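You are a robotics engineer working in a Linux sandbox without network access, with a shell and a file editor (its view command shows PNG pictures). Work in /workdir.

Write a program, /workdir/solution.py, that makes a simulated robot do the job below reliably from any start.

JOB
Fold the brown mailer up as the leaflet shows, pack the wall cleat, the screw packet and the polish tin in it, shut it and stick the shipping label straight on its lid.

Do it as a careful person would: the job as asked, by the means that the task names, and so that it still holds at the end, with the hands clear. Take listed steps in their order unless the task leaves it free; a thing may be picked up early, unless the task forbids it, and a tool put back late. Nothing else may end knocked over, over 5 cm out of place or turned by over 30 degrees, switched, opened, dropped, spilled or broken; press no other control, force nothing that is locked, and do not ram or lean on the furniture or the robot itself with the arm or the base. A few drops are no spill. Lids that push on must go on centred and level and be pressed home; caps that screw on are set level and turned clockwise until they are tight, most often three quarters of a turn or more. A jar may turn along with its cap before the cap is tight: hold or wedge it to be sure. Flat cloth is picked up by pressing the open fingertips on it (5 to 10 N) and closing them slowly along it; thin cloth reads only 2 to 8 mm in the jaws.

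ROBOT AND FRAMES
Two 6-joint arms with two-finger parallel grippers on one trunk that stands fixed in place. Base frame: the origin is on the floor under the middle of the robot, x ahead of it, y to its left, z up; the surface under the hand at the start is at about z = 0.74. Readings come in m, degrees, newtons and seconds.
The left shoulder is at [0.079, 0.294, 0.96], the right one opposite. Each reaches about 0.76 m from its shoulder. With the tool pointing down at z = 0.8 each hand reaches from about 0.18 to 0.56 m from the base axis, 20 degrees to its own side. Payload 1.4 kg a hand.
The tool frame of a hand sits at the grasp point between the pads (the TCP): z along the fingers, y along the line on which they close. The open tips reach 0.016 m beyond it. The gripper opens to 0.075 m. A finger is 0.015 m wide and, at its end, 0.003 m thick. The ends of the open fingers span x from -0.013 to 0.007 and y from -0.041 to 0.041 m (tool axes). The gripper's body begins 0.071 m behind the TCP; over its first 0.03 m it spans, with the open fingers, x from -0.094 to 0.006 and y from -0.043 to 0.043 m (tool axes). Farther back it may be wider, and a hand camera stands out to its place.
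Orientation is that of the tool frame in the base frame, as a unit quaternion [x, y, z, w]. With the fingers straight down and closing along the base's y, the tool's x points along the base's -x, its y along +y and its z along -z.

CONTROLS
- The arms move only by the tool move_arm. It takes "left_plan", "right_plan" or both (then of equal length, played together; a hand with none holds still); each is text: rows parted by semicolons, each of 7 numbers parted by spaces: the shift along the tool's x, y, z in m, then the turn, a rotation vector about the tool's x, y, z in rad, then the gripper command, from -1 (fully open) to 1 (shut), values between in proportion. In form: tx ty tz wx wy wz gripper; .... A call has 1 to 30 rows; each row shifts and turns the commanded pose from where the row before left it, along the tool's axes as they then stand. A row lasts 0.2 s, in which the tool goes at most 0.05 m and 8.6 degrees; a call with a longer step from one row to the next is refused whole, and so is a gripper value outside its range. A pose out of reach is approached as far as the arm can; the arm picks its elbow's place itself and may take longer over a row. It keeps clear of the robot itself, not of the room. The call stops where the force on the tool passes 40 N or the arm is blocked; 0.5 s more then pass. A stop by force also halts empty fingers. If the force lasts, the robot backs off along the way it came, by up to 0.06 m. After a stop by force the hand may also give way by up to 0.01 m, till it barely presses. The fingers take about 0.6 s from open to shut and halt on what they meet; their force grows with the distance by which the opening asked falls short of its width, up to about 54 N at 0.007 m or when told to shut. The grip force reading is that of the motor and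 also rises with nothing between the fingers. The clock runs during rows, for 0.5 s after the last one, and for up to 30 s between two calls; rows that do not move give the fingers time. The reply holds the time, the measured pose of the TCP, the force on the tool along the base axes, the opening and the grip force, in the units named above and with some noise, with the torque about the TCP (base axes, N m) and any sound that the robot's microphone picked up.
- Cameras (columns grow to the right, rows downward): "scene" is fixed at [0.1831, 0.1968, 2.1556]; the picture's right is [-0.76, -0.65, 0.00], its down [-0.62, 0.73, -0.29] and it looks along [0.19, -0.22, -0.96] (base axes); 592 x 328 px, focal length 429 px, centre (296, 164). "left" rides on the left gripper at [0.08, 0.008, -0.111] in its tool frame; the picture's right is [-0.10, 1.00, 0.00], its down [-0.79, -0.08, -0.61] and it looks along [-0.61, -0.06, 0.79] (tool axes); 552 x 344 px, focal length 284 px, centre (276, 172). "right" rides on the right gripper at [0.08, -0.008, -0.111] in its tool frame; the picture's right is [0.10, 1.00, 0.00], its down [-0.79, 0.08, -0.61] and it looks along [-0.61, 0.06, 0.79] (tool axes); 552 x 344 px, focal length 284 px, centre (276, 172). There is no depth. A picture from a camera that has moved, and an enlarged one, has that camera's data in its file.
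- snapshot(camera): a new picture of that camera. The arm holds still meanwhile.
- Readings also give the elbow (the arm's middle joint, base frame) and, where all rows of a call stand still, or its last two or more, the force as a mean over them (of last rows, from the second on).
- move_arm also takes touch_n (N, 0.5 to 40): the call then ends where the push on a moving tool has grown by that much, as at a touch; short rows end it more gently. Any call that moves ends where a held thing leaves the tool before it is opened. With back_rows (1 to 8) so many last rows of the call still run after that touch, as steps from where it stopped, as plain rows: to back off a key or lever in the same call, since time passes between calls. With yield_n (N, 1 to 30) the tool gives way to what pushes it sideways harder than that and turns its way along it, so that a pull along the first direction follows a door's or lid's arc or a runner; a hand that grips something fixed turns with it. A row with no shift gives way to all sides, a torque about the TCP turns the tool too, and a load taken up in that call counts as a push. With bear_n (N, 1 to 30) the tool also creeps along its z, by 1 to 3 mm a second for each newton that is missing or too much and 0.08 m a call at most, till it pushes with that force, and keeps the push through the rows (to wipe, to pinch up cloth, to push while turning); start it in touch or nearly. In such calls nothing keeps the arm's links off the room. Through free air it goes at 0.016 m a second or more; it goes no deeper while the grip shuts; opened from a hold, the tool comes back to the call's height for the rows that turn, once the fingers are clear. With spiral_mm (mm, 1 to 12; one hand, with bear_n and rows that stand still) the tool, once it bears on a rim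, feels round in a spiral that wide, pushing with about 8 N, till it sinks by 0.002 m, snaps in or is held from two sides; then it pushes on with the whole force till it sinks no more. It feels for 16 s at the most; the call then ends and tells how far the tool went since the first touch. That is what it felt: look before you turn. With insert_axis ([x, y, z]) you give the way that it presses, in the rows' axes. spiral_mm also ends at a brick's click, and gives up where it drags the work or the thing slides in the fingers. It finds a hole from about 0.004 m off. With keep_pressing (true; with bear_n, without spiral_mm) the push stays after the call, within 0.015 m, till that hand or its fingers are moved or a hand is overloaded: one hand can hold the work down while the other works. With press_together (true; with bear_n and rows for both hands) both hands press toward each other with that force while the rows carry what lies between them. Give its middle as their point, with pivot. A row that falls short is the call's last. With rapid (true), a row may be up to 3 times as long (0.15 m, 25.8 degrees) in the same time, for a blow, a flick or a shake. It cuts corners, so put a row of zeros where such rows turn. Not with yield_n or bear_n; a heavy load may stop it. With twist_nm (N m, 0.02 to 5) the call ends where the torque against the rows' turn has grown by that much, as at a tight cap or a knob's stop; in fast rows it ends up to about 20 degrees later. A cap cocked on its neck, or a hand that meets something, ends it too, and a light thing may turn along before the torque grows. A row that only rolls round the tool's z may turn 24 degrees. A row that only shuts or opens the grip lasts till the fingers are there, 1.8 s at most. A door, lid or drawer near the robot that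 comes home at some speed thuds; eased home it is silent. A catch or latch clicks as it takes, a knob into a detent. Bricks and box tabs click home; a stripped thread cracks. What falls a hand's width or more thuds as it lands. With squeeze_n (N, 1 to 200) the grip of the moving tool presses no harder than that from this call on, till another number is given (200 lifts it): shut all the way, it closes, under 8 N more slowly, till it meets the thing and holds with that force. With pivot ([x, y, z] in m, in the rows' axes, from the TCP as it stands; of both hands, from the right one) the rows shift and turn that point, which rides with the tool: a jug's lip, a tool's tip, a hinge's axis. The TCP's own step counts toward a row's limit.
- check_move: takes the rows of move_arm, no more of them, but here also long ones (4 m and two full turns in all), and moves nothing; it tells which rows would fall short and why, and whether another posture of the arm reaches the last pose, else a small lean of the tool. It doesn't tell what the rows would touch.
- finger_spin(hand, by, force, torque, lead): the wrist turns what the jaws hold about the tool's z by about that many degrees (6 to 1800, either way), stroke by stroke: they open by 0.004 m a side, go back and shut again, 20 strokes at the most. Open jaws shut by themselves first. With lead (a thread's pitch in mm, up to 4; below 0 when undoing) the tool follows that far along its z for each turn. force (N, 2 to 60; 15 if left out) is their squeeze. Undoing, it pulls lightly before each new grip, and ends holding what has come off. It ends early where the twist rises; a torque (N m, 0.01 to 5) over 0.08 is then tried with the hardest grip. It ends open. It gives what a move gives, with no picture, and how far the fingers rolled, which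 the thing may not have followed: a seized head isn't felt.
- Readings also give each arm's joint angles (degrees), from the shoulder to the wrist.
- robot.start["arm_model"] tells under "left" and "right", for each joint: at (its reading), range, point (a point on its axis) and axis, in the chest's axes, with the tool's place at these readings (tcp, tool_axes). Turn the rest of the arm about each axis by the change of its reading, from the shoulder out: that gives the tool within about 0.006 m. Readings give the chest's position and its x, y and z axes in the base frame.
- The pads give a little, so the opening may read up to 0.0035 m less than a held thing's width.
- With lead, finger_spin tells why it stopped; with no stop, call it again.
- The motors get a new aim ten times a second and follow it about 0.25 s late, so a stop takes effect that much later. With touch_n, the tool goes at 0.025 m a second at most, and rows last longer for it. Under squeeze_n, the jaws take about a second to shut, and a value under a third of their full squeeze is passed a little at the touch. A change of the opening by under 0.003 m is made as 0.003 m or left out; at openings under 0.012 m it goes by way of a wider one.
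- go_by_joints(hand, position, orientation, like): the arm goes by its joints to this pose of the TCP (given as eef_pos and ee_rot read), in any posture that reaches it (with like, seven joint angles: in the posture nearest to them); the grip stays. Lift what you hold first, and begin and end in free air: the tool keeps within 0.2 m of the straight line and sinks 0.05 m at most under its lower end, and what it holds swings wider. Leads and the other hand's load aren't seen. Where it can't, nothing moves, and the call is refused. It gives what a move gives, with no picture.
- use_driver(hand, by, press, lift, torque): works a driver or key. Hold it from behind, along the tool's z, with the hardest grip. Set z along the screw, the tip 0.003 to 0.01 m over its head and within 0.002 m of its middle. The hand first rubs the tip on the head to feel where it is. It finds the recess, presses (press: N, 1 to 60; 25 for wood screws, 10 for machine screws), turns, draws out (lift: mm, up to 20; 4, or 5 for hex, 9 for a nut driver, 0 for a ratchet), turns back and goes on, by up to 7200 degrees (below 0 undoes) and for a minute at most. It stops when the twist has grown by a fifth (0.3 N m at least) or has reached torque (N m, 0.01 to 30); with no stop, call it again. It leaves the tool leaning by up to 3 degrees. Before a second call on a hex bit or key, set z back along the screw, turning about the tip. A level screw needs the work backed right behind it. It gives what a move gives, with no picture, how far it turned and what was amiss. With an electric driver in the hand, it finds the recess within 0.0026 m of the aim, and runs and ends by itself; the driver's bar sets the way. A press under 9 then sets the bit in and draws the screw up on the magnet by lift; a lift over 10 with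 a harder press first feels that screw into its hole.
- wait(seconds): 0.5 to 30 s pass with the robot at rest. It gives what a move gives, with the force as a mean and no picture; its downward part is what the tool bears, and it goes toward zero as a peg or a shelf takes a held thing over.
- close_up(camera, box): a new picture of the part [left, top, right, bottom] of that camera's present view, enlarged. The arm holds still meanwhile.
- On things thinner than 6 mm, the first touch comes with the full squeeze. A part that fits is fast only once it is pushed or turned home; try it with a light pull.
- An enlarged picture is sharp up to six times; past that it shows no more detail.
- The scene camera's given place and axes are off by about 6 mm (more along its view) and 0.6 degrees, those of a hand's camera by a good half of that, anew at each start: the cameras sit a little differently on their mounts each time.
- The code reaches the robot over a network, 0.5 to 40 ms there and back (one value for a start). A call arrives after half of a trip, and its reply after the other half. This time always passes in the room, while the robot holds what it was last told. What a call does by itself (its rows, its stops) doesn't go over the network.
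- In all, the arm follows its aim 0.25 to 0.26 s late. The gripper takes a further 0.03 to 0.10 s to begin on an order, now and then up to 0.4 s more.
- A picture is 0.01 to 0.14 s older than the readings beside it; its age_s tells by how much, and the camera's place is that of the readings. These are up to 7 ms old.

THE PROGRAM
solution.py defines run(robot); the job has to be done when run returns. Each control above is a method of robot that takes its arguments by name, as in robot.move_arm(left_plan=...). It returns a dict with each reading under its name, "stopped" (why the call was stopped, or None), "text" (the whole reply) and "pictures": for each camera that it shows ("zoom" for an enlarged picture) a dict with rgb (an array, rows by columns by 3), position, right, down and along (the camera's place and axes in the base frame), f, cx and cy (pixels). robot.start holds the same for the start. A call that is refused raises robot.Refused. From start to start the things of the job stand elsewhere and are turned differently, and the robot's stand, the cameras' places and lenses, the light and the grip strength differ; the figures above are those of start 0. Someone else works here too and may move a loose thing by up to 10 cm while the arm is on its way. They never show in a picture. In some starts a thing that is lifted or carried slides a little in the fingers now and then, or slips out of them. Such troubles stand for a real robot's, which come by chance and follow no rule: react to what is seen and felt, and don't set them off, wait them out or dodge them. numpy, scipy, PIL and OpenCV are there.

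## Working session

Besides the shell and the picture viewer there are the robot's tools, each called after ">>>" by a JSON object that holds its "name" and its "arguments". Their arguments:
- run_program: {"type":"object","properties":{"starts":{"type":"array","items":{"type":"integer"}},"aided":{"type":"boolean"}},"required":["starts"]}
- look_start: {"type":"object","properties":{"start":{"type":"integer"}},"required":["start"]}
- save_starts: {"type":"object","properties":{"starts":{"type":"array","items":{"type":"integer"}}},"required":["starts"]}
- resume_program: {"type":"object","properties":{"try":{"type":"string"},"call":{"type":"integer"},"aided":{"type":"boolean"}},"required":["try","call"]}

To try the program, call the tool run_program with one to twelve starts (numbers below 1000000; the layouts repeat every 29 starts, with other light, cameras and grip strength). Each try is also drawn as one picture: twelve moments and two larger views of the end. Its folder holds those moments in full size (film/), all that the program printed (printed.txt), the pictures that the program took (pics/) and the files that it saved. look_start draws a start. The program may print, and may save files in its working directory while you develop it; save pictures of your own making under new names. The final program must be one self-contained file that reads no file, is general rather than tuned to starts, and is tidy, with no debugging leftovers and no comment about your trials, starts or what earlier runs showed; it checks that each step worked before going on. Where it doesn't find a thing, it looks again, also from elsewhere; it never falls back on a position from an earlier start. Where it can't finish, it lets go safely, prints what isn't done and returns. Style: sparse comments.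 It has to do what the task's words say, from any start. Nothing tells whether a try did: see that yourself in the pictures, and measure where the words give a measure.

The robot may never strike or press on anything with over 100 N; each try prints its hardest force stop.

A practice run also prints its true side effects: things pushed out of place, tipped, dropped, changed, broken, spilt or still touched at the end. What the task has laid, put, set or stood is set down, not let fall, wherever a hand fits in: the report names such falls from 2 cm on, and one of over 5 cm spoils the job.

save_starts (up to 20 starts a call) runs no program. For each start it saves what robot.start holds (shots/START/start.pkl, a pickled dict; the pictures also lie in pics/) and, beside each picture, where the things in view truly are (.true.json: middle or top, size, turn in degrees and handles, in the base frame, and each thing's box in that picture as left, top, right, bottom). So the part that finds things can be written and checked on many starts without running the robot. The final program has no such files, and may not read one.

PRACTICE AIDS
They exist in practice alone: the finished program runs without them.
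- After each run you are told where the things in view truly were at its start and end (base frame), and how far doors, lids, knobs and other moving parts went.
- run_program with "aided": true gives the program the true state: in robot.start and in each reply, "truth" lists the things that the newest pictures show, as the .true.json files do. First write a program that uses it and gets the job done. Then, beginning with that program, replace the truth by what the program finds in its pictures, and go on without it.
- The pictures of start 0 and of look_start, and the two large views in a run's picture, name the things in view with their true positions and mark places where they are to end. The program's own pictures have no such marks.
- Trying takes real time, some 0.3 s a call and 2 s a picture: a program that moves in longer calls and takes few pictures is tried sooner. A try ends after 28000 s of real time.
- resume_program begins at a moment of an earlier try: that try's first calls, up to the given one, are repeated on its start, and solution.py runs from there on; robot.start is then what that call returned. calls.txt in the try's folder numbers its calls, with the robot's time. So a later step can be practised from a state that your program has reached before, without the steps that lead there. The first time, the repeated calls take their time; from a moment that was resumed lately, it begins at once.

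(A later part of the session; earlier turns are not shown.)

>>> {"name": "resume_program", "arguments": {"try": "008_start16", "call": 37, "aided": true}}

```text
start 16: the program ran to its end; ended at 69 s after 29 calls; force stops 0; side effects: kit mailer is still touched; picture: runs/009_start16/film.png
truly, at the start (base frame, m): brown mailer middle [0.359, -0.008, 0.741], turned -86.0 degrees; wall cleat middle [0.361, 0.336, 0.748], turned 73.0 degrees; brown mailer inside top [0.363, -0.008, 0.743], turned -86.0 degrees; screw packet middle [0.631, 0.23, 0.748], turned -30.0 degrees; polish tin middle [0.496, 0.379, 0.748], turned -11.0 degrees; shipping label middle [0.49, -0.328, 0.815], turned -81.0 degrees; brown mailer left inner wall middle [0.345, 0.204, 0.741], turned to 0.0 degrees (shut 90.0, open 0.0); brown mailer left wall top middle [0.347, 0.167, 0.741], turned to 0.0 degrees (shut 90.0, open 0.0); brown mailer left outer wall middle [0.35, 0.129, 0.741], turned to 0.0 degrees (shut 90.0, open 0.0); brown mailer left front ear middle [0.252, 0.114, 0.741], turned to -0.0 degrees (shut 90.0, open 0.0); brown mailer left back ear middle [0.449, 0.128, 0.741], turned to 0.0 degrees (shut 90.0, open 0.0); brown mailer right inner wall middle [0.373, -0.221, 0.741], turned to 0.0 degrees (shut 90.0, open 0.0); label feeder middle [0.522, -0.323, 0.777], turned -81.0 degrees; brown mailer left lid wing middle [0.55, 0.123, 0.741], turned to 0.0 degrees (shut 90.0, open 0.0); brown mailer front wall middle [0.26, -0.015, 0.741], turned to 0.0 degrees (shut 90.0, open 0.0); brown mailer right wall top middle [0.371, -0.184, 0.741], turned to 0.0 degrees (shut 90.0, open 0.0)
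truly, at the end (base frame, m): brown mailer middle [0.359, -0.008, 0.741], turned -86.0 degrees; wall cleat middle [0.361, 0.336, 0.748], turned 73.0 degrees; brown mailer inside top [0.363, -0.008, 0.743], turned -86.0 degrees; screw packet middle [0.631, 0.23, 0.748], turned -30.0 degrees; shipping label middle [0.49, -0.328, 0.815], turned -81.0 degrees; brown mailer left wall top middle [0.347, 0.167, 0.742], turned to -0.0 degrees (shut 90.0, open 0.0); brown mailer left outer wall middle [0.35, 0.129, 0.742], turned to 0.0 degrees (shut 90.0, open 0.0); brown mailer left inner wall middle [0.345, 0.204, 0.742], turned to -0.0 degrees (shut 90.0, open 0.0); brown mailer right outer wall middle [0.368, -0.146, 0.741], turned to 0.0 degrees (shut 90.0, open 0.0); brown mailer front wall middle [0.26, -0.015, 0.741], turned to 0.0 degrees (shut 90.0, open 0.0); brown mailer back wall middle [0.459, -0.002, 0.741], turned to 0.0 degrees (shut 90.0, open 0.0); brown mailer left back ear middle [0.449, 0.127, 0.742], turned to 0.0 degrees (shut 90.0, open 0.0); brown mailer left front ear middle [0.252, 0.114, 0.742], turned to 0.0 degrees (shut 90.0, open 0.0); brown mailer right back ear middle [0.466, -0.131, 0.741], turned to 0.0 degrees (shut 90.0, open 0.0); brown mailer right wall top middle [0.371, -0.184, 0.742], turned to -0.0 degrees (shut 90.0, open 0.0); brown mailer right inner wall middle [0.373, -0.221, 0.742], turned to -0.0 degrees (shut 90.0, open 0.0)
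truly, parts that move: brown mailer left inner wall turns from 90 (shut) to 0 (open) degrees: 0 at the start, 0 to 0 on the way, -0 at the end; brown mailer left wall top turns from 90 (shut) to 0 (open) degrees: 0 at the start, 0 to 0 on the way, -0 at the end; brown mailer left outer wall turns from 90 (shut) to 0 (open) degrees: 0 at the start, 0 to 0 on the way, 0 at the end; brown mailer left front ear turns from 90 (shut) to 0 (open) degrees: -0 at the start, -0 to -0 on the way, 0 at the end; brown mailer left back ear turns from 90 (shut) to 0 (open) degrees: 0 at the start, 0 to 0 on the way, 0 at the end; brown mailer right inner wall turns from 90 (shut) to 0 (open) degrees: 0 at the start, 0 to 0 on the way, -0 at the end; brown mailer left lid wing turns from 90 (shut) to 0 (open) degrees: 0 at the start, 0 to 0 on the way, 0 at the end; brown mailer front wall turns from 90 (shut) to 0 (open) degrees: 0 at the start, 0 to 0 on the way, 0 at the end
[-1.8 -1.2 12.2]
48.592711846854094
[-262.5   -3.4   -1.7] [-2.6  1.3  6.4]
(-250, -4) [-256.    -3.    -1.9] [ 0.8 12.5 12.7] [43]  ([0.359, -0.008, 0.741], -86.0, 0) 
(-244, -4) [-249.9   -1.8   -1.9] [ 0.4 12.7 13.1] [45]  ([0.359, -0.008, 0.741], -86.0, 0) 
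(-240, -4) [-246.1   -1.6   -1.7] [ 0.1 12.1 12.3] [47]  ([0.359, -0.008, 0.741], -86.0, 0) 
(-238, 0) [-245.8   -1.4   -1.6] [ 1.7 12.4  8.2] [49]  ([0.359, -0.008, 0.741], -86.0, 0) 
(-238, 5) [-246.2   -1.3   -0.6] [ 1.7  7.6 -1. ] [51]  ([0.359, -0.008, 0.741], -86.0, 0) 
(-237, 10) [-239.1    1.2    6.5] [ 2.3  1.5 -2.6] [53]  ([0.359, -0.008, 0.741], -86.0, 0) 
(-234, 16) [-236.9    1.    13.3] [ 2.8  1.4 -2.8] [55]  ([0.359, -0.008, 0.741], -86.0, 0) 
(-228, 22) [-230.7    1.    18.1] [ 2.8  2.  -2.9] [57]  ([0.359, -0.008, 0.741], -86.0, 0) 
(-215, 22) [-217.3   -1.    19.4] [ 2.9  1.7 -2.6] [59]  ([0.359, -0.008, 0.741], -86.0, 0) 
(-200, 22) [-201.9   -0.2   19.7] [ 2.1  1.  -1.7] [61]  ([0.359, -0.008, 0.741], -86.0, 0) 
(-180, 25) [-181.6   -0.5   23.2] [ 3.6  1.  -2.4] [63]  ([0.359, -0.008, 0.741], -86.0, 0) 
(-160, 25) [-160.4   -1.1   23.6] [ 1.   0.6 -1.6] [65]  ([0.359, -0.008, 0.741], -86.0, 0) 
[66]  ([0.359, -0.008, 0.741], -86.0, 0)
```

```bash
cd /workdir && ls . src tools runs && wc -l src/*.py && cat src/a_geom.py src/b_arm.py src/c_mailer.py
```

```text
.:
pics
runs
shots
solution.py
src
start0
tools
v

runs:
003_start1
004_start1
005_start24
006_start16
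006_start26
007_start16
008_start16
009_start16

src:
a_geom.py
b_arm.py
c_mailer.py
d_vision.py
e_rig.py
f_calib.py
x1.py
x_base.py
x_dev.py

tools:
build.py
cal1.py
cal2.py
fit0.py
kin.py
mont.py
rect.py
  108 src/a_geom.py
   75 src/b_arm.py
  109 src/c_mailer.py
  132 src/d_vision.py
  103 src/e_rig.py
   84 src/f_calib.py
   12 src/x1.py
   32 src/x_base.py
   44 src/x_dev.py
  699 total
"""Folds a roll-end mailer, packs it, shuts it and labels it with two arms."""
import cv2
import numpy as np
from scipy.ndimage import map_coordinates
from scipy.optimize import least_squares
from scipy.spatial.transform import Rotation

MM = 0.001
TABLE = 0.74
HANDS = ('left', 'right')
SIDE = {'left': 1, 'right': -1}
OTHER = {'left': 'right', 'right': 'left'}
EX, EY, EZ = np.eye(3)


class Trouble(Exception):
    """A step did not work."""


def vec(*values):
    return np.array(values, float)


def norm(v):
    return float(np.linalg.norm(v))


def unit(v):
    return np.asarray(v, float) / norm(v)


def cosd(a):
    return np.cos(np.radians(a))


def sind(a):
    return np.sin(np.radians(a))


def wrap(degrees, period=360):
    return (degrees + period / 2) % period - period / 2


def rot(rotvec):
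    return cv2.Rodrigues(np.asarray(rotvec, float))[0]


def rotvec(matrix):
    return Rotation.from_matrix(matrix).as_rotvec()


def turn(axis, degrees):
    return rot(unit(axis) * np.radians(degrees))


def pose(R=None, p=(0, 0, 0)):
    T = np.eye(4)
    T[:3, 3] = p
    if R is not None:
        T[:3, :3] = R
    return T


def inv(T):
    return pose(T[:3, :3].T, -T[:3, :3].T @ T[:3, 3])


def apply(T, points):
    return np.asarray(points, float) @ T[:3, :3].T + T[:3, 3]


def about(point, axis, degrees):
    R = turn(axis, degrees)
    return pose(R, point - R @ point)


def shifted(T, d):
    return pose(T[:3, :3], T[:3, 3] + d)


def nudge(x):
    return pose(rot(x[3:6]), x[:3])


def gap(A, B):
    """Shift and rotation vector that lead from pose A to pose B, in A's axes."""
    D = inv(A) @ B
    return np.r_[D[:3, 3], rotvec(D[:3, :3])]


def blend(A, B, t):
    R = A[:3, :3] @ rot(t * rotvec(A[:3, :3].T @ B[:3, :3]))
    return pose(R, A[:3, 3] + t * (B[:3, 3] - A[:3, 3]))


def axes(z, x):
    z = unit(z)
    x = unit(np.asarray(x, float) - z * np.dot(x, z))
    return np.c_[x, np.cross(z, x), z]


def on_table(x, y, yaw):
    return pose(turn(EZ, yaw), (x, y, TABLE))


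def heading(T):
    return float(np.degrees(np.arctan2(T[1, 0], T[0, 0])))


# ---------------------------------------------------------------- arms

TIP = vec(0, 0, 16) * MM
JAW = 0.075
MOVING = [0, 1, 3, 4, 5, 6]


def tool(R, at, point=TIP):
    """The hand's pose with axes R that puts its given point at a place."""
    return pose(R, np.asarray(at, float) - R @ point)


class Arm:
    """Closed-form kinematics of one arm, with the offsets of its joint readings."""

    def __init__(self, hand, start):
        model = start['arm_model'][hand]
        points = np.array(model['point'])[MOVING] + start['chest position']
        self.hand, self.side = hand, SIDE[hand]
        self.limits = np.radians(np.array(model['range'])[MOVING])
        self.base = vec(points[0, 0], points[0, 1], points[1, 2])
        self.offset = np.zeros(6)
        self.lift = 0.0
        self.mount = np.eye(4)

    SHOULDER, UPPER, FORE, WRIST = 0.02, 0.264, vec(0.245, 0.06), 0.074
    HAND = vec(0.044, 0, 0.1663)

    def chain(self, q):
        """Tool pose and the places of shoulder, elbow, wrist pitch and wrist yaw."""
        R1 = rot(EZ * (-self.side * q[0]))
        shoulder = self.base + R1[:, 0] * self.SHOULDER
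        elbow = shoulder + R1 @ vec(np.sin(q[1]), 0, np.cos(q[1])) * self.UPPER
        R3 = R1 @ rot(EY * (q[1] + q[2] - np.pi / 2))
        pitch = elbow + R3 @ vec(self.FORE[0], 0, self.FORE[1])
        R4 = R3 @ rot(EY * q[3])
        wrist = pitch + R4[:, 0] * self.WRIST
        R = R4 @ rot(EZ * (self.side * (q[4] - np.pi / 2))) @ rot(EX * (-self.side * q[5])) @ np.c_[-EZ, EY, EX]
        return pose(R, wrist + R @ self.HAND), (shoulder, elbow, pitch, wrist), R4

    def forward(self, q):
        return self.chain(q)[0]

    def inverse(self, T):
        """Joint angles for a pose, and how far inside their ranges they are (degrees)."""
        R = T[:3, :3]
        w = T[:3, 3] - R @ self.HAND - self.base
        yaw = np.arctan2(w[1], w[0])
        R = rot(-EZ * yaw) @ R
        pitch = np.pi / 2 + np.arctan2(-R[0, 2], -R[2, 2])
        swing = np.arcsin(np.clip(R[1, 2], -1, 1))
        rest = rot(-EZ * swing) @ rot(-EY * pitch) @ R
        roll = np.arctan2(rest[2, 1], rest[1, 1])
        x = np.hypot(w[0], w[1]) - self.SHOULDER - self.WRIST * np.cos(pitch)
        z = w[2] + self.WRIST * np.sin(pitch)
        fore, reach = norm(self.FORE), np.hypot(x, z)
        c = (reach ** 2 - self.UPPER ** 2 - fore ** 2) / (2 * self.UPPER * fore)
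        bend = np.arccos(np.clip(c, -1, 1))
        q1 = np.arctan2(x, z) - np.arctan2(fore * np.sin(bend), self.UPPER + fore * np.cos(bend))
        q2 = bend + np.arctan2(self.FORE[1], self.FORE[0])
        q = vec(-self.side * yaw, q1, q2, pitch - q1 - q2 + np.pi / 2,
                np.pi / 2 + self.side * swing, -self.side * roll)
        room = np.minimum(q - self.limits[:, 0], self.limits[:, 1] - q).min()
        return q, float(np.degrees(min(room, bend - 0.3 - max(c - 1, 0))))

    def to_true(self, T):
        return shifted(self.forward(self.inverse(T)[0] + self.offset), EZ * self.lift)

    def to_read(self, T):
        return self.forward(self.inverse(shifted(T, -EZ * self.lift))[0] - self.offset)

    def room(self, T):
        return self.inverse(T)[1]


# ---------------------------------------------------------------- the mailer's shape

CARD = 3 * MM


def both_sides(half):
    return half + [(-x, y) for x, y in half[::-1]]


def blank_panels():
    """name: (parent, hinge point, hinge axis, outline). x runs to the right, y to the lid; mm."""
    panels = {
        'floor': (None, (0, 0), (1, 0), both_sides([(103.3, -65.6), (103.3, 65.6)])),
        'front': ('floor', (0, -65.6), (-1, 0), both_sides([(100.4, -134.3), (100.4, -65.6)])),
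        'back': ('floor', (0, 65.6), (1, 0), both_sides([(100.4, 65.6), (100.4, 134.5)])),
        'lid': ('back', (0, 134.5), (1, 0), both_sides([(92.4, 134.5), (92.4, 262.4)])),
        'tuck': ('lid', (0, 262.4), (1, 0), both_sides(
            [(87.5, 262.4), (87.5, 303), (85.8, 311.5), (81, 318.8), (74, 323.7), (65.5, 325.4)])),
    }
    ear = [(100.4, 69), (157.5, 69), (161.5, 73), (161.5, 117), (137, 130.4), (100.4, 132.7)]
    sided = {
        'outer': ('floor', 103.3, [(103.3, -66.8), (172.4, -66.8), (172.4, 66.8), (103.3, 66.8)]),
        'top': ('outer', 172.4, [(172.4, -62.6), (179.1, -62.4), (179.1, 62.4), (172.4, 62.6)]),
        'inner': ('top', 179.1, [(179.1, -62.4), (246.4, -60), (246.4, -48), (249.4, -46), (249.4, -24),
                                 (246.4, -22), (246.4, 22), (249.4, 24), (249.4, 46), (246.4, 48),
                                 (246.4, 60), (179.1, 62.4)]),
        'back ear': ('back', 100.4, ear),
        'front ear': ('front', 100.4, [(x, -y) for x, y in ear[::-1]]),
        'wing': ('lid', 92.4, [(92.4, 138), (103, 139.8), (112, 143.5), (121, 149.8), (130, 158.5), (138, 168.5),
                               (145, 179.5), (152, 191.5), (152, 234.8), (92.4, 255.5)]),
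    }
    for name, (parent, x, outline) in sided.items():
        for hand in HANDS:
            s = -SIDE[hand]
            panels[f'{hand} {name}'] = (f'{hand} {parent}' if parent in sided else parent, (s * x, 0), (0, -s),
                                        [(s * u, v) for u, v in outline][::s])
    return {name: (parent, vec(*point, 1.5) * MM, vec(*axis, 0), np.array(outline, float) * MM)
            for name, (parent, point, axis, outline) in panels.items()}


PANELS = blank_panels()
NAMES = list(PANELS)


def inside(outline, points):
    """Which of the 2-D points lie within a polygon."""
    a, b = outline, np.roll(outline, -1, 0)
    x, y = points[..., 0, None], points[..., 1, None]
    spans = (a[:, 1] > y) != (b[:, 1] > y)
    cross = a[:, 0] + (y - a[:, 1]) * (b[:, 0] - a[:, 0]) / (b[:, 1] - a[:, 1] + 1e-12)
    return (spans & (x < cross)).sum(-1) % 2 == 1


def rim_samples(step=4 * MM):
    """Points on the cut edges: panel index, place and outward normal in the flat blank."""
    index, places, normals = [], [], []
    for k, name in enumerate(NAMES):
        outline = PANELS[name][3]
        for a, b in zip(outline, np.roll(outline, -1, 0)):
            if norm(b - a) < 5 * MM:
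                continue
            count, along = max(1, int(norm(b - a) / step)), unit(b - a)
            for t in (np.arange(count) + 0.5) / count:
                index.append(k)
                places.append(np.r_[a + t * (b - a), CARD / 2])
                normals.append((along[1], -along[0], 0))
    return np.array(index), np.array(places), np.array(normals)


RIM_PANEL, RIM, RIM_OUT = rim_samples()


class Mailer:
    """Where the mailer's floor lies and how far each panel is folded (degrees)."""

    def __init__(self, place, angles=None):
        self.place = place
        self.angles = dict.fromkeys(NAMES, 0.0) | (angles or {})

    def folded(self, angles):
        return Mailer(self.place, self.angles | angles)

    def frames(self):
        frames = {}
        for name, (parent, point, axis, _) in PANELS.items():
            frames[name] = frames[parent] @ about(point, axis, self.angles[name]) if parent else self.place
        return frames

    def at(self, x, y, z=0.0, panel='floor'):
        frame = self.place if panel == 'floor' else self.frames()[panel]
        return apply(frame, vec(x, y, z) * MM)

    def way(self, x, y, z=0.0):
        return self.place[:3, :3] @ vec(x, y, z)

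    def hidden(self, eye, points, frames, but=None):
        """Which points have card between them and the eye."""
        covered = np.zeros(len(points), bool)
        for k, name in enumerate(NAMES):
            back = inv(frames[name])
            e, p = apply(back, eye), apply(back, points)
            t = (CARD / 2 - e[2]) / (p[:, 2] - e[2] + 1e-12)
            before = (t > 0) & ((1 - t) * np.linalg.norm(p - e, axis=1) > 2 * MM)
            if but is not None:
                before &= but != k
            covered[before] |= inside(PANELS[name][3], (e + t[:, None] * (p - e))[before, :2])
        return covered
```

```bash
cd /workdir && cat src/d_vision.py src/e_rig.py src/f_calib.py
```

```text
# ---------------------------------------------------------------- seeing

class View:
    """A picture with its camera's pose T (columns: right, down, along)."""

    def __init__(self, picture, camera):
        self.camera, self.rgb = camera, picture['rgb']
        self.f, self.centre = picture['f'], vec(picture['cx'], picture['cy'])
        u, _, vt = np.linalg.svd(np.c_[picture['right'], picture['down'], picture['along']])
        self.given = pose(u @ vt, picture['position'])
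        self.T = self.given
        self.size = vec(*self.rgb.shape[1::-1])
        smooth = cv2.GaussianBlur(self.rgb.astype(np.float32), (0, 0), 0.7)
        self.light = smooth.mean(2)
        self.warm = (smooth[..., 0] - smooth[..., 1]) / (self.light + 10)
        self.yellow = (smooth[..., 1] - smooth[..., 2]) / (self.light + 10)

    def project(self, points, T=None):
        d = apply(inv(self.T if T is None else T), points)
        return self.centre + self.f * d[..., :2] / np.maximum(d[..., 2:], 1e-3)

    def rays(self, pixels):
        d = (np.asarray(pixels, float) - self.centre) / self.f
        return np.concatenate([d, np.ones(d.shape[:-1] + (1,))], -1) @ self.T[:3, :3].T

    def on_level(self, pixels, z):
        d = self.rays(pixels)
        return self.T[:3, 3] + d * ((z - self.T[2, 3]) / d[..., 2:])

    def sample(self, image, pixels, outside=np.nan):
        return map_coordinates(image, [pixels[..., 1] - 0.5, pixels[..., 0] - 0.5], order=1, cval=outside)


def grid(low, high, step, z):
    x, y = np.meshgrid(np.arange(low[0], high[0], step), np.arange(low[1], high[1], step))
    return np.stack([x, y, np.full_like(x, z)], -1)


def find_blank(view):
    """Best match of the flat blank's shape to the card-coloured part of the scene: pose and score."""
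    step, low = 4 * MM, vec(-0.25, -0.85)
    pixels = view.project(grid(low, (1.15, 0.75), step, TABLE))
    warm, yellow = view.sample(view.warm, pixels, 0), view.sample(view.yellow, pixels, 0)
    green = warm < -0.08
    card = (warm > 0.1) & (warm < 0.45) & (yellow > 0.1)
    evidence = (card * 1.0 - green * 1.0).astype(np.float32)
    best = (-np.inf, None)
    for yaw in range(-180, 180, 3):
        shape = np.zeros((181, 181), np.uint8)
        for panel in PANELS.values():
            corners = panel[3] @ turn(EZ, yaw)[:2, :2].T / step + 90
            cv2.fillPoly(shape, [np.round(corners * 16).astype(np.int32)], 1, shift=4)
        ring = cv2.dilate(shape, np.ones((9, 9), np.uint8)) - shape
        match = cv2.matchTemplate(evidence, shape.astype(np.float32) - ring, cv2.TM_CCORR)
        _, score, _, spot = cv2.minMaxLoc(match)
        score /= shape.sum() + ring.sum()
        if score > best[0]:
            best = (score, on_table(*(low + (vec(*spot) + 90) * step), yaw))
    return best[1], best[0]


def rim_in_view(view, mailer, T):
    """The edge points that stand out against the background, and their outward normals."""
    frames = mailer.frames()
    stack = np.array([frames[name] for name in NAMES])[RIM_PANEL]
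    points = np.einsum('nij,nj->ni', stack[:, :3, :3], RIM) + stack[:, :3, 3]
    out, up = np.einsum('nij,nj->ni', stack[:, :3, :3], RIM_OUT), stack[:, :3, 2]
    sight = T[:3, 3] - points
    lean = -np.sign((sight * out).sum(1) * (sight * up).sum(1))
    return points + up * (lean * CARD / 2)[:, None], out, up, frames


def edge_offsets(view, pixels, normals, span):
    """Along each normal, how far off the step from card colour to another lies, and its height."""
    s = np.arange(-span - 2, span + 2.01, 0.5)
    line = pixels[:, None] + s[:, None] * normals[:, None]
    warm = view.sample(view.warm, line)
    lit = view.sample(view.light, line, 0) > 0.4 * np.percentile(view.light, 75)
    drop = np.nan_to_num(warm[:, :-4] - warm[:, 4:]) * (lit[:, :-4] & lit[:, 4:] & (warm[:, :-4] < 0.5))
    k, rows = np.clip(drop.argmax(1), 2, drop.shape[1] - 3), np.arange(len(pixels))
    near = np.stack([drop[rows, k + j] for j in range(-2, 3)], 1).clip(0) ** 2
    return s[2:-2][k] + 0.5 * (near @ np.arange(-2, 3)) / (near.sum(1) + 1e-9), drop[rows, k]


def fit_flat(views, mailer, spans, sd=(0.01, 0.05)):
    """Fits one camera's pose to the blank's outline: pose, its information matrix, points that fit."""
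    T = start = views[0].T
    prior = np.diag(np.repeat(sd, 3) ** -2.0)
    flat = ~np.any([inside(panel[3], (RIM + 5 * MM * RIM_OUT)[:, :2]) for panel in PANELS.values()], 0)
    for span in spans:
        points, out, up, _ = rim_in_view(views[0], mailer, T)
        found = []
        for view in views:
            pixels = view.project(points, T)
            along = view.project(points + np.cross(up, out) * MM, T) - pixels
            normals = along[:, ::-1] * (1, -1) / (np.linalg.norm(along, axis=1)[:, None] + 1e-9)
            normals *= np.sign(((view.project(points + out * MM, T) - pixels) * normals).sum(1))[:, None]
            offset, height = edge_offsets(view, pixels, normals, span)
            ok = flat & (height > 0.1)
            found.append((view, points[ok], normals[ok], ((pixels * normals).sum(1) + offset)[ok]))

        def misfit(T):
            return np.concatenate([(v.project(p, T) * n).sum(1) - aim for v, p, n, aim in found])

        for _ in range(4):
            r = misfit(T)
            J = np.stack([(misfit(T @ nudge(d)) - r) / 1e-5 for d in np.eye(6) * 1e-5], 1)
            w = 1 / (1 + (r / (0.15 * span)) ** 2) / (0.3 * span) ** 2
            info = J.T @ (J * w[:, None])
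            T = T @ nudge(-np.linalg.solve(info + prior, J.T @ (w * r) + prior @ gap(start, T)))
    return T, info, int((np.abs(r) < 1).sum())


def fingertips(view, hand_pose):
    """Pixels of the two open fingers' points, or None where they do not stand out."""
    spots = []
    for side in (-1, 1):
        point = vec(5, side * 38.3, 16) * MM
        pixel, behind = view.project(apply(hand_pose, [point, point - EZ * 5 * MM + EY * side * MM]))
        scale = view.f / 284
        patch = pixel + grid((-16 * scale,) * 2, (16 * scale,) * 2, 0.25 * scale, 0)[..., :2]
        light = view.sample(view.light, patch, 255)
        dark, bright = np.percentile(light, 3), np.percentile(light, 60)
        if bright < 1.6 * dark + 8:
            return None
        count, labels, stats, _ = cv2.connectedComponentsWithStats((light < (dark + bright) / 2).astype(np.uint8))
        finger = patch[labels == 1 + stats[1:, cv2.CC_STAT_AREA].argmax()]
        depth = finger @ unit(pixel - behind)
        spots.append(finger[depth > depth.max() - 1.5 * scale].mean(0))
    return np.array(spots)


# ---------------------------------------------------------------- moving

DOWN = axes(-EZ, -EX)


def grip_for(width):
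    return float(np.clip(1 - 2 * width / JAW, -1, 1))


class Rig:
    """The robot in calibrated coordinates."""

    def __init__(self, robot):
        self.robot, self.reply = robot, robot.start
        self.arm = {hand: Arm(hand, robot.start) for hand in HANDS}
        self.aim = {hand: self.read(hand) for hand in HANDS}
        self.grip = dict.fromkeys(HANDS, -1.0)
        self.scene = View(robot.start['pictures']['scene'], 'scene')
        for hand in HANDS:
            self.arm[hand].camera = inv(self.read(hand)) @ View(robot.start['pictures'][hand], hand).given

    def read(self, hand):
        return pose(Rotation.from_quat(self.reply[hand + '_ee_rot']).as_matrix(), self.reply[hand + '_eef_pos'])

    def where(self, hand):
        return self.arm[hand].to_true(self.read(hand))

    def goal(self, hand):
        return self.arm[hand].to_true(self.aim[hand])

    def force(self, hand):
        return np.array(self.reply.get(hand + '_mean force', self.reply[hand + '_contact_force']))

    def width(self, hand):
        return self.reply[hand + '_grip_width']

    def move(self, paths, step=0.04, swing=7.5, rest=0, **options):
        """Plays lists of poses, or of (pose, jaw width), one list for each hand."""
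        tracks = {hand: [] for hand in paths}
        last = {hand: self.goal(hand) for hand in paths}
        for k in range(max(map(len, paths.values()))):
            legs, count = {}, 1
            for hand, path in paths.items():
                target = path[min(k, len(path) - 1)]
                if isinstance(target, tuple):
                    target, self.grip[hand] = target[0], grip_for(target[1])
                d = gap(last[hand], target)
                count = max(count, int(np.ceil(max(norm(d[:3]) / step, np.degrees(norm(d[3:])) / swing) - 1e-3)))
                legs[hand] = target
            for hand, target in legs.items():
                tracks[hand] += [(self.arm[hand].to_read(blend(last[hand], target, (i + 1) / count)), self.grip[hand])
                                 for i in range(count)]
                last[hand] = target
        for track in tracks.values():
            track += track[-1:] * rest
        self.play(tracks, **options)

    def play(self, tracks, **options):
        while any(tracks.values()):
            plans = {}
            for hand, track in tracks.items():
                rows = []
                for target, grip in track[:30]:
                    d = gap(self.aim[hand], target)
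                    d *= min(1, 0.0495 / (norm(d[:3]) + 1e-9), 0.149 / (norm(d[3:]) + 1e-9))
                    rows.append(' '.join(f'{v:.6f}' for v in (*d, grip)))
                    self.aim[hand] = self.aim[hand] @ nudge(d)
                plans[hand + '_plan'] = ';'.join(rows)
                del track[:30]
            self.reply = self.robot.move_arm(**plans, **options)
            text = self.reply['text']
            if self.reply['stopped'] or 'out of reach' in text:
                for hand in tracks:
                    self.aim[hand] = self.read(hand)
                raise Trouble(self.reply['stopped'] or text[text.index('out of reach'):].split('\n')[0])

    def go(self, hand, *path, **options):
        self.move({hand: list(path)}, **options)

    def look(self, camera, box=None):
        if box is None:
            view = View(self.robot.snapshot(camera=camera)['pictures'][camera], camera)
        else:
            view = View(self.robot.close_up(camera=camera, box=[int(v) for v in box])['pictures']['zoom'], camera)
        if camera == 'scene':
            view.T = self.scene.T
        else:
            arm = self.arm[camera]
            view.read = view.given @ inv(arm.camera)
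            view.hand = arm.to_true(view.read)
            view.T = view.hand @ arm.camera @ arm.mount
        return view

    def zoom(self, points, margin=0.02):
        """An enlarged picture of the scene camera that holds these points."""
        pixels = self.scene.project(points)
        pad = margin * self.scene.f / norm(np.mean(points, 0) - self.scene.T[:3, 3])
        size = self.scene.size
        half = size / 2 * np.clip(((np.ptp(pixels, axis=0) + 2 * pad) / size).max(), 1 / 6, 1)
        middle = np.clip((pixels.min(0) + pixels.max(0)) / 2, half, size - half)
        return self.look('scene', np.r_[middle - half, middle + half])


# ---------------------------------------------------------------- calibration

def parked(hand):
    return tool(turn(EZ, SIDE[hand] * 5) @ DOWN, (0.27, SIDE[hand] * 0.32, 0.96))


def weigh(info, floor):
    """Whitening matrix for a pose measured with this information and some play."""
    covariance = np.linalg.inv(info + np.eye(6) * 1e-3) + np.diag(np.square(floor))
    return np.linalg.cholesky(np.linalg.inv(covariance)).T


def survey(rig):
    """Finds the blank; returns it with the scene camera's pose relative to it."""
    view = rig.look('scene')
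    place, score = find_blank(view)
    if score < 0.4:
        raise Trouble('the flat mailer is not to be seen')
    mailer = Mailer(place)
    close = rig.zoom(apply(place, RIM))
    close.T = view.T = fit_flat([view], mailer, (5, 3, 2))[0]
    T, info, _ = fit_flat([close], mailer, (6, 3, 2, 2))
    return mailer, inv(place) @ T, info


def sight_poses(hand, centre):
    s = SIDE[hand]
    for x, y, z, yaw, out, lean in ((0.00, 0.12, 0.15, 0, 0, 0), (0.00, 0.13, 0.07, -60, 0, -20),
                                    (0.06, 0.04, 0.10, -90, 25, 0), (-0.03, 0.02, 0.08, -40, 10, 25),
                                    (0.04, -0.03, 0.12, -45, 40, 0), (0.12, 0.10, 0.08, -10, 30, -20),
                                    (0.02, 0.10, 0.09, 35, 10, 0), (0.00, 0.06, 0.17, -20, 15, 10)):
        R = turn(EZ, s * yaw) @ turn(EY, -out) @ turn(EX, s * lean) @ DOWN
        yield tool(R, (centre[0] + x, centre[1] + s * y, TABLE + z))


def calibrate(rig):
    """Fits joint offsets and camera mounts to pictures of the flat blank."""
    rig.move({hand: [(parked(hand), JAW)] for hand in HANDS})
    mailer, scene, scene_info = survey(rig)
    centre = np.clip(mailer.at(0, 60)[:2] - (0.05, 0), (0.33, -0.06), (0.38, 0.06))
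    shots, tips = [], {hand: [] for hand in HANDS}
    for hand in HANDS:
        arm = rig.arm[hand]
        for target in sight_poses(hand, centre):
            if arm.room(target) < 4:
                continue
            rig.go(hand, target, rest=2)
            view = rig.look(hand)
            T, info, count = fit_flat([view], mailer, (30, 20, 12, 6, 3, 2))
            spots = fingertips(view, view.hand)
            if spots is not None:
                tips[hand].append((spots - view.centre) / view.f)
            if count > 50:
                shots.append((arm, arm.inverse(view.read)[0], inv(mailer.place) @ T,
                              weigh(info, [1.2 * MM] * 3 + [0.005] * 3)))
        rig.go(hand, parked(hand))
    scene_weight = weigh(scene_info, [0.2 * MM] * 3 + [0.0002] * 3)
    spread = np.r_[np.tile([0.03] * 6 + [0.003] * 3 + [0.005] * 3 + [0.002], 2), [0.006] * 3 + [0.008] * 3, [0.05] * 3]

    def take(x):
        for hand, part in zip(HANDS, (x[:13], x[13:26])):
            arm = rig.arm[hand]
            arm.offset, arm.mount, arm.lift = part[:6].copy(), nudge(part[6:12]), part[12]
        rig.scene.T = rig.scene.given @ nudge(x[26:32])
        return mailer.place @ nudge(vec(x[32], x[33], 0, 0, 0, x[34]))

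    def misfit(x):
        place = take(x)
        r = [x / spread, scene_weight @ gap(place @ scene, rig.scene.T)]
        for arm, q, seen, weight in shots:
            camera = shifted(arm.forward(q + arm.offset), EZ * arm.lift) @ arm.camera @ arm.mount
            r.append(weight @ gap(place @ seen, camera))
        for hand in HANDS:
            arm = rig.arm[hand]
            d = apply(inv(arm.camera @ arm.mount), vec((5.5, -38.3, 15.5), (5.5, 38.3, 15.5)) * MM)
            r.append(((d[:, :2] / d[:, 2:] - np.median(tips[hand], 0)) / 0.001).ravel())
        return np.concatenate(r)

    fit = least_squares(misfit, np.zeros(35), x_scale=spread, loss='soft_l1', f_scale=2)
    mailer.place = take(fit.x)
    print('calib', len(shots), np.sqrt(np.mean(fit.fun ** 2)), np.degrees(fit.x[:6]), np.degrees(fit.x[13:19]), fit.x[6:9] * 1000, fit.x[19:22] * 1000, fit.x[[12, 25]] * 1000, mailer.place[:3, 3] * 1000, heading(mailer.place), [np.std(tips[h], 0).max() * 284 for h in HANDS])
    return mailer
```

```bash
cd /workdir && cat src/x_dev.py src/x1.py tools/build.py tools/mont.py; ls runs/009_start16 runs/009_start16/*
```

```text
# ---- dev harness
import pickle, base64, traceback
np.set_printoptions(precision=1, suppress=True, linewidth=200)
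class Counter:
    def __init__(s, robot, n=0): s._r = robot; s.n = n; s.start = robot.start; s.Refused = robot.Refused; s.truth = {}; s.views = []
    def __getattr__(s, name):
        f = getattr(s._r, name)
        def g(**kw):
            s.n += 1
            r = f(**kw)
            for t in r.get('truth', []) or []:
                s.truth[t['name']] = t; t['call'] = s.n
            for l in r['text'].split('\n'):
                if any(w in l for w in ('sound', 'click', 'thud', 'heard', 'crack')): print('  [%d] %s' % (s.n, l))
            return r
        return g
def save(name, rig, **more):
    r = rig.robot
    st = dict(aim=rig.aim, grip=rig.grip, reply={k: v for k, v in rig.reply.items() if k not in ('pictures', 'arm_model')}, arm={h: vars(a) for h, a in rig.arm.items()},
              scene={k: v for k, v in vars(rig.scene).items() if k in ('camera', 'f', 'centre', 'given', 'T', 'size')})
    st['extra'] = {k: v for k, v in vars(rig).items() if k not in ('robot', 'aim', 'grip', 'reply', 'arm', 'scene')}
    more = {k: (('M', vars(v)) if isinstance(v, Mailer) else v) for k, v in more.items()}
    pickle.dump((r.n, st, more), open('ck_%s.pkl' % name, 'wb'))
    print('CK', name, r.n, 't', rig.reply['time_s'])
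def restore(robot):
    n, st, more = pickle.loads(base64.b64decode(STATE))
    rig = mk(Rig, dict(aim=st['aim'], grip=st['grip'], reply=st['reply'], arm={h: mk(Arm, a) for h, a in st['arm'].items()}, scene=mk(View, st['scene']), **st['extra']))
    more = {k: (mk(Mailer, v[1]) if isinstance(v, tuple) and isinstance(v[0], str) and v[0] == 'M' else v) for k, v in more.items()}
    rig.robot = Counter(robot, n) if robot else None
    return rig, more
def mk(c, d):
    o = c.__new__(c); vars(o).update(d); return o
SHORT = lambda n: n.replace('brown mailer ', '').replace('left ', 'L').replace('right ', 'R').replace(' wall', '').replace('wall ', '').replace('lid wing', 'wing').replace(' flap', '')
def tell(rig, tag='', cams=('scene',), pts=None):
    r = rig.robot; n0 = r.n
    for c in cams:
        if c == 'scene' and pts is not None: rig.zoom(pts)
        else: rig.look(c)
    T = {k: t for k, t in r.truth.items() if t['call'] > n0}
    m = T.get('brown mailer')
    print('[%d] %s' % (r.n, tag), m and (m['centre'], m['yaw'], m['tilt']), ' '.join('%s=%.0f' % (SHORT(k), t['now']) for k, t in sorted(T.items()) if 'now' in t and abs(t['now']) > 0.7))
def tipat(rig, m, h, point=TIP):
    return apply(inv(m.place), apply(rig.where(h), point)) * 1000
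def run(robot):
    rig,st=restore(robot); m=st['m']; W=m.way
    rig.go('right',(tool(turn(EZ,20)@DOWN,m.at(40,0,40)),0)); rig.go('right',tool(turn(EZ,20)@DOWN,m.at(40,0,-5)),step=0.01)
    print(rig.force('right'))
    phi=50
    R=axes(W(cosd(phi),0,-sind(phi)),W(0,-1,0))
    print(rig.arm['left'].room(tool(R,m.at(-260,0,0))))
    rig.go('left',(tool(R,m.at(-262,0,40)),0)); rig.go('left',tool(R,m.at(-262,0,-4)),step=0.01,rest=2); print(tipat(rig,m,'left'),rig.force('left'))
    P=apply(m.place,vec((-270,-70,0),(-100,70,60))*MM)
    for x,z in ((-250,-4),(-244,-4),(-240,-4),(-238,0),(-238,5),(-237,10),(-234,16),(-228,22),(-215,22),(-200,22),(-180,25),(-160,25)):
        rig.go('left',tool(R,m.at(x,0,z)),step=0.005,rest=2); print((x,z),tipat(rig,m,'left'),rig.force('left'),end=' '); tell(rig,'',cams=('left',))
    tell(rig,'',pts=P)
import sys,glob,base64,os
os.chdir('/workdir')
src=''.join(open(f).read() for f in sorted(glob.glob('src/[a-w]_*.py')))+open('src/x_dev.py').read()
if len(sys.argv)>2:
    b=open(sys.argv[2],'rb').read(); src+='STATE=%r\n'%base64.b64encode(b).decode()
    import pickletools
    for op,arg,_ in pickletools.genops(b):
        if op.name.startswith('BININT'): print('resume call',arg); break
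src+=open(sys.argv[1]).read()
compile(src,'solution.py','exec'); open('solution.py','w').write(src)
import sys,cv2,numpy as np
def mont(files,cols,out,scale=1,labels=None):
    ims=[cv2.imread(f) if isinstance(f,str) else f for f in files]
    ims=[cv2.resize(i,None,fx=scale,fy=scale,interpolation=cv2.INTER_CUBIC if scale>1 else cv2.INTER_AREA) for i in ims]
    h=max(i.shape[0] for i in ims); w=max(i.shape[1] for i in ims)
    rows=(len(ims)+cols-1)//cols
    M=np.zeros((rows*h,cols*w,3),np.uint8)
    for k,i in enumerate(ims):
        r,c=divmod(k,cols)
        M[r*h:r*h+i.shape[0],c*w:c*w+i.shape[1]]=i
        lab=labels[k] if labels else (files[k].replace('/pics','').replace('.png','')[-24:] if isinstance(files[k],str) else str(k))
        cv2.putText(M,lab,(c*w+3,r*h+12),cv2.FONT_HERSHEY_SIMPLEX,0.4,(0,255,255),1)
    cv2.imwrite(out,M)
if __name__=='__main__':
    mont(sys.argv[4:],int(sys.argv[2]),sys.argv[1],float(sys.argv[3]))
runs/009_start16/calls.txt
runs/009_start16/film.png
runs/009_start16/printed.txt
runs/009_start16/solution.py

runs/009_start16:
calls.txt
film
film.png
pics
printed.txt
solution.py

runs/009_start16/film:
00_0s.png
01_6s.png
02_11s.png
03_18s.png
04_25s.png
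05_30s.png
06_42s.png
07_48s.png
08_54s.png
09_60s.png
10_66s.png
11_69s.png

runs/009_start16/pics:
053_left.json
053_left.png
055_left.json
055_left.png
057_left.json
057_left.png
059_left.json
059_left.png
061_left.json
061_left.png
064_left.json
064_left.png
066_left.json
066_left.png
068_left.json
068_left.png
070_left.json
070_left.png
073_left.json
073_left.png
075_left.json
075_left.png
077_left.json
077_left.png
078_zoom.json
078_zoom.png
```

```bash
cd /workdir && cat runs/009_start16/printed.txt; python3 tools/mont.py v/a.png 3 1 runs/009_start16/pics/0[5-7]*_left.png; ls pics start0/pics
```

```text
[-1.8 -1.2 12.2]
48.592711846854094
[-262.5   -3.4   -1.7] [-2.6  1.3  6.4]
(-250, -4) [-256.    -3.    -1.9] [ 0.8 12.5 12.7] [43]  ([0.359, -0.008, 0.741], -86.0, 0) 
(-244, -4) [-249.9   -1.8   -1.9] [ 0.4 12.7 13.1] [45]  ([0.359, -0.008, 0.741], -86.0, 0) 
(-240, -4) [-246.1   -1.6   -1.7] [ 0.1 12.1 12.3] [47]  ([0.359, -0.008, 0.741], -86.0, 0) 
(-238, 0) [-245.8   -1.4   -1.6] [ 1.7 12.4  8.2] [49]  ([0.359, -0.008, 0.741], -86.0, 0) 
(-238, 5) [-246.2   -1.3   -0.6] [ 1.7  7.6 -1. ] [51]  ([0.359, -0.008, 0.741], -86.0, 0) 
(-237, 10) [-239.1    1.2    6.5] [ 2.3  1.5 -2.6] [53]  ([0.359, -0.008, 0.741], -86.0, 0) 
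(-234, 16) [-236.9    1.    13.3] [ 2.8  1.4 -2.8] [55]  ([0.359, -0.008, 0.741], -86.0, 0) 
(-228, 22) [-230.7    1.    18.1] [ 2.8  2.  -2.9] [57]  ([0.359, -0.008, 0.741], -86.0, 0) 
(-215, 22) [-217.3   -1.    19.4] [ 2.9  1.7 -2.6] [59]  ([0.359, -0.008, 0.741], -86.0, 0) 
(-200, 22) [-201.9   -0.2   19.7] [ 2.1  1.  -1.7] [61]  ([0.359, -0.008, 0.741], -86.0, 0) 
(-180, 25) [-181.6   -0.5   23.2] [ 3.6  1.  -2.4] [63]  ([0.359, -0.008, 0.741], -86.0, 0) 
(-160, 25) [-160.4   -1.1   23.6] [ 1.   0.6 -1.6] [65]  ([0.359, -0.008, 0.741], -86.0, 0) 
[66]  ([0.359, -0.008, 0.741], -86.0, 0) 
pics:

start0/pics:
000_left.json
000_left.png
000_right.json
000_right.png
000_scene.json
000_scene.png
```

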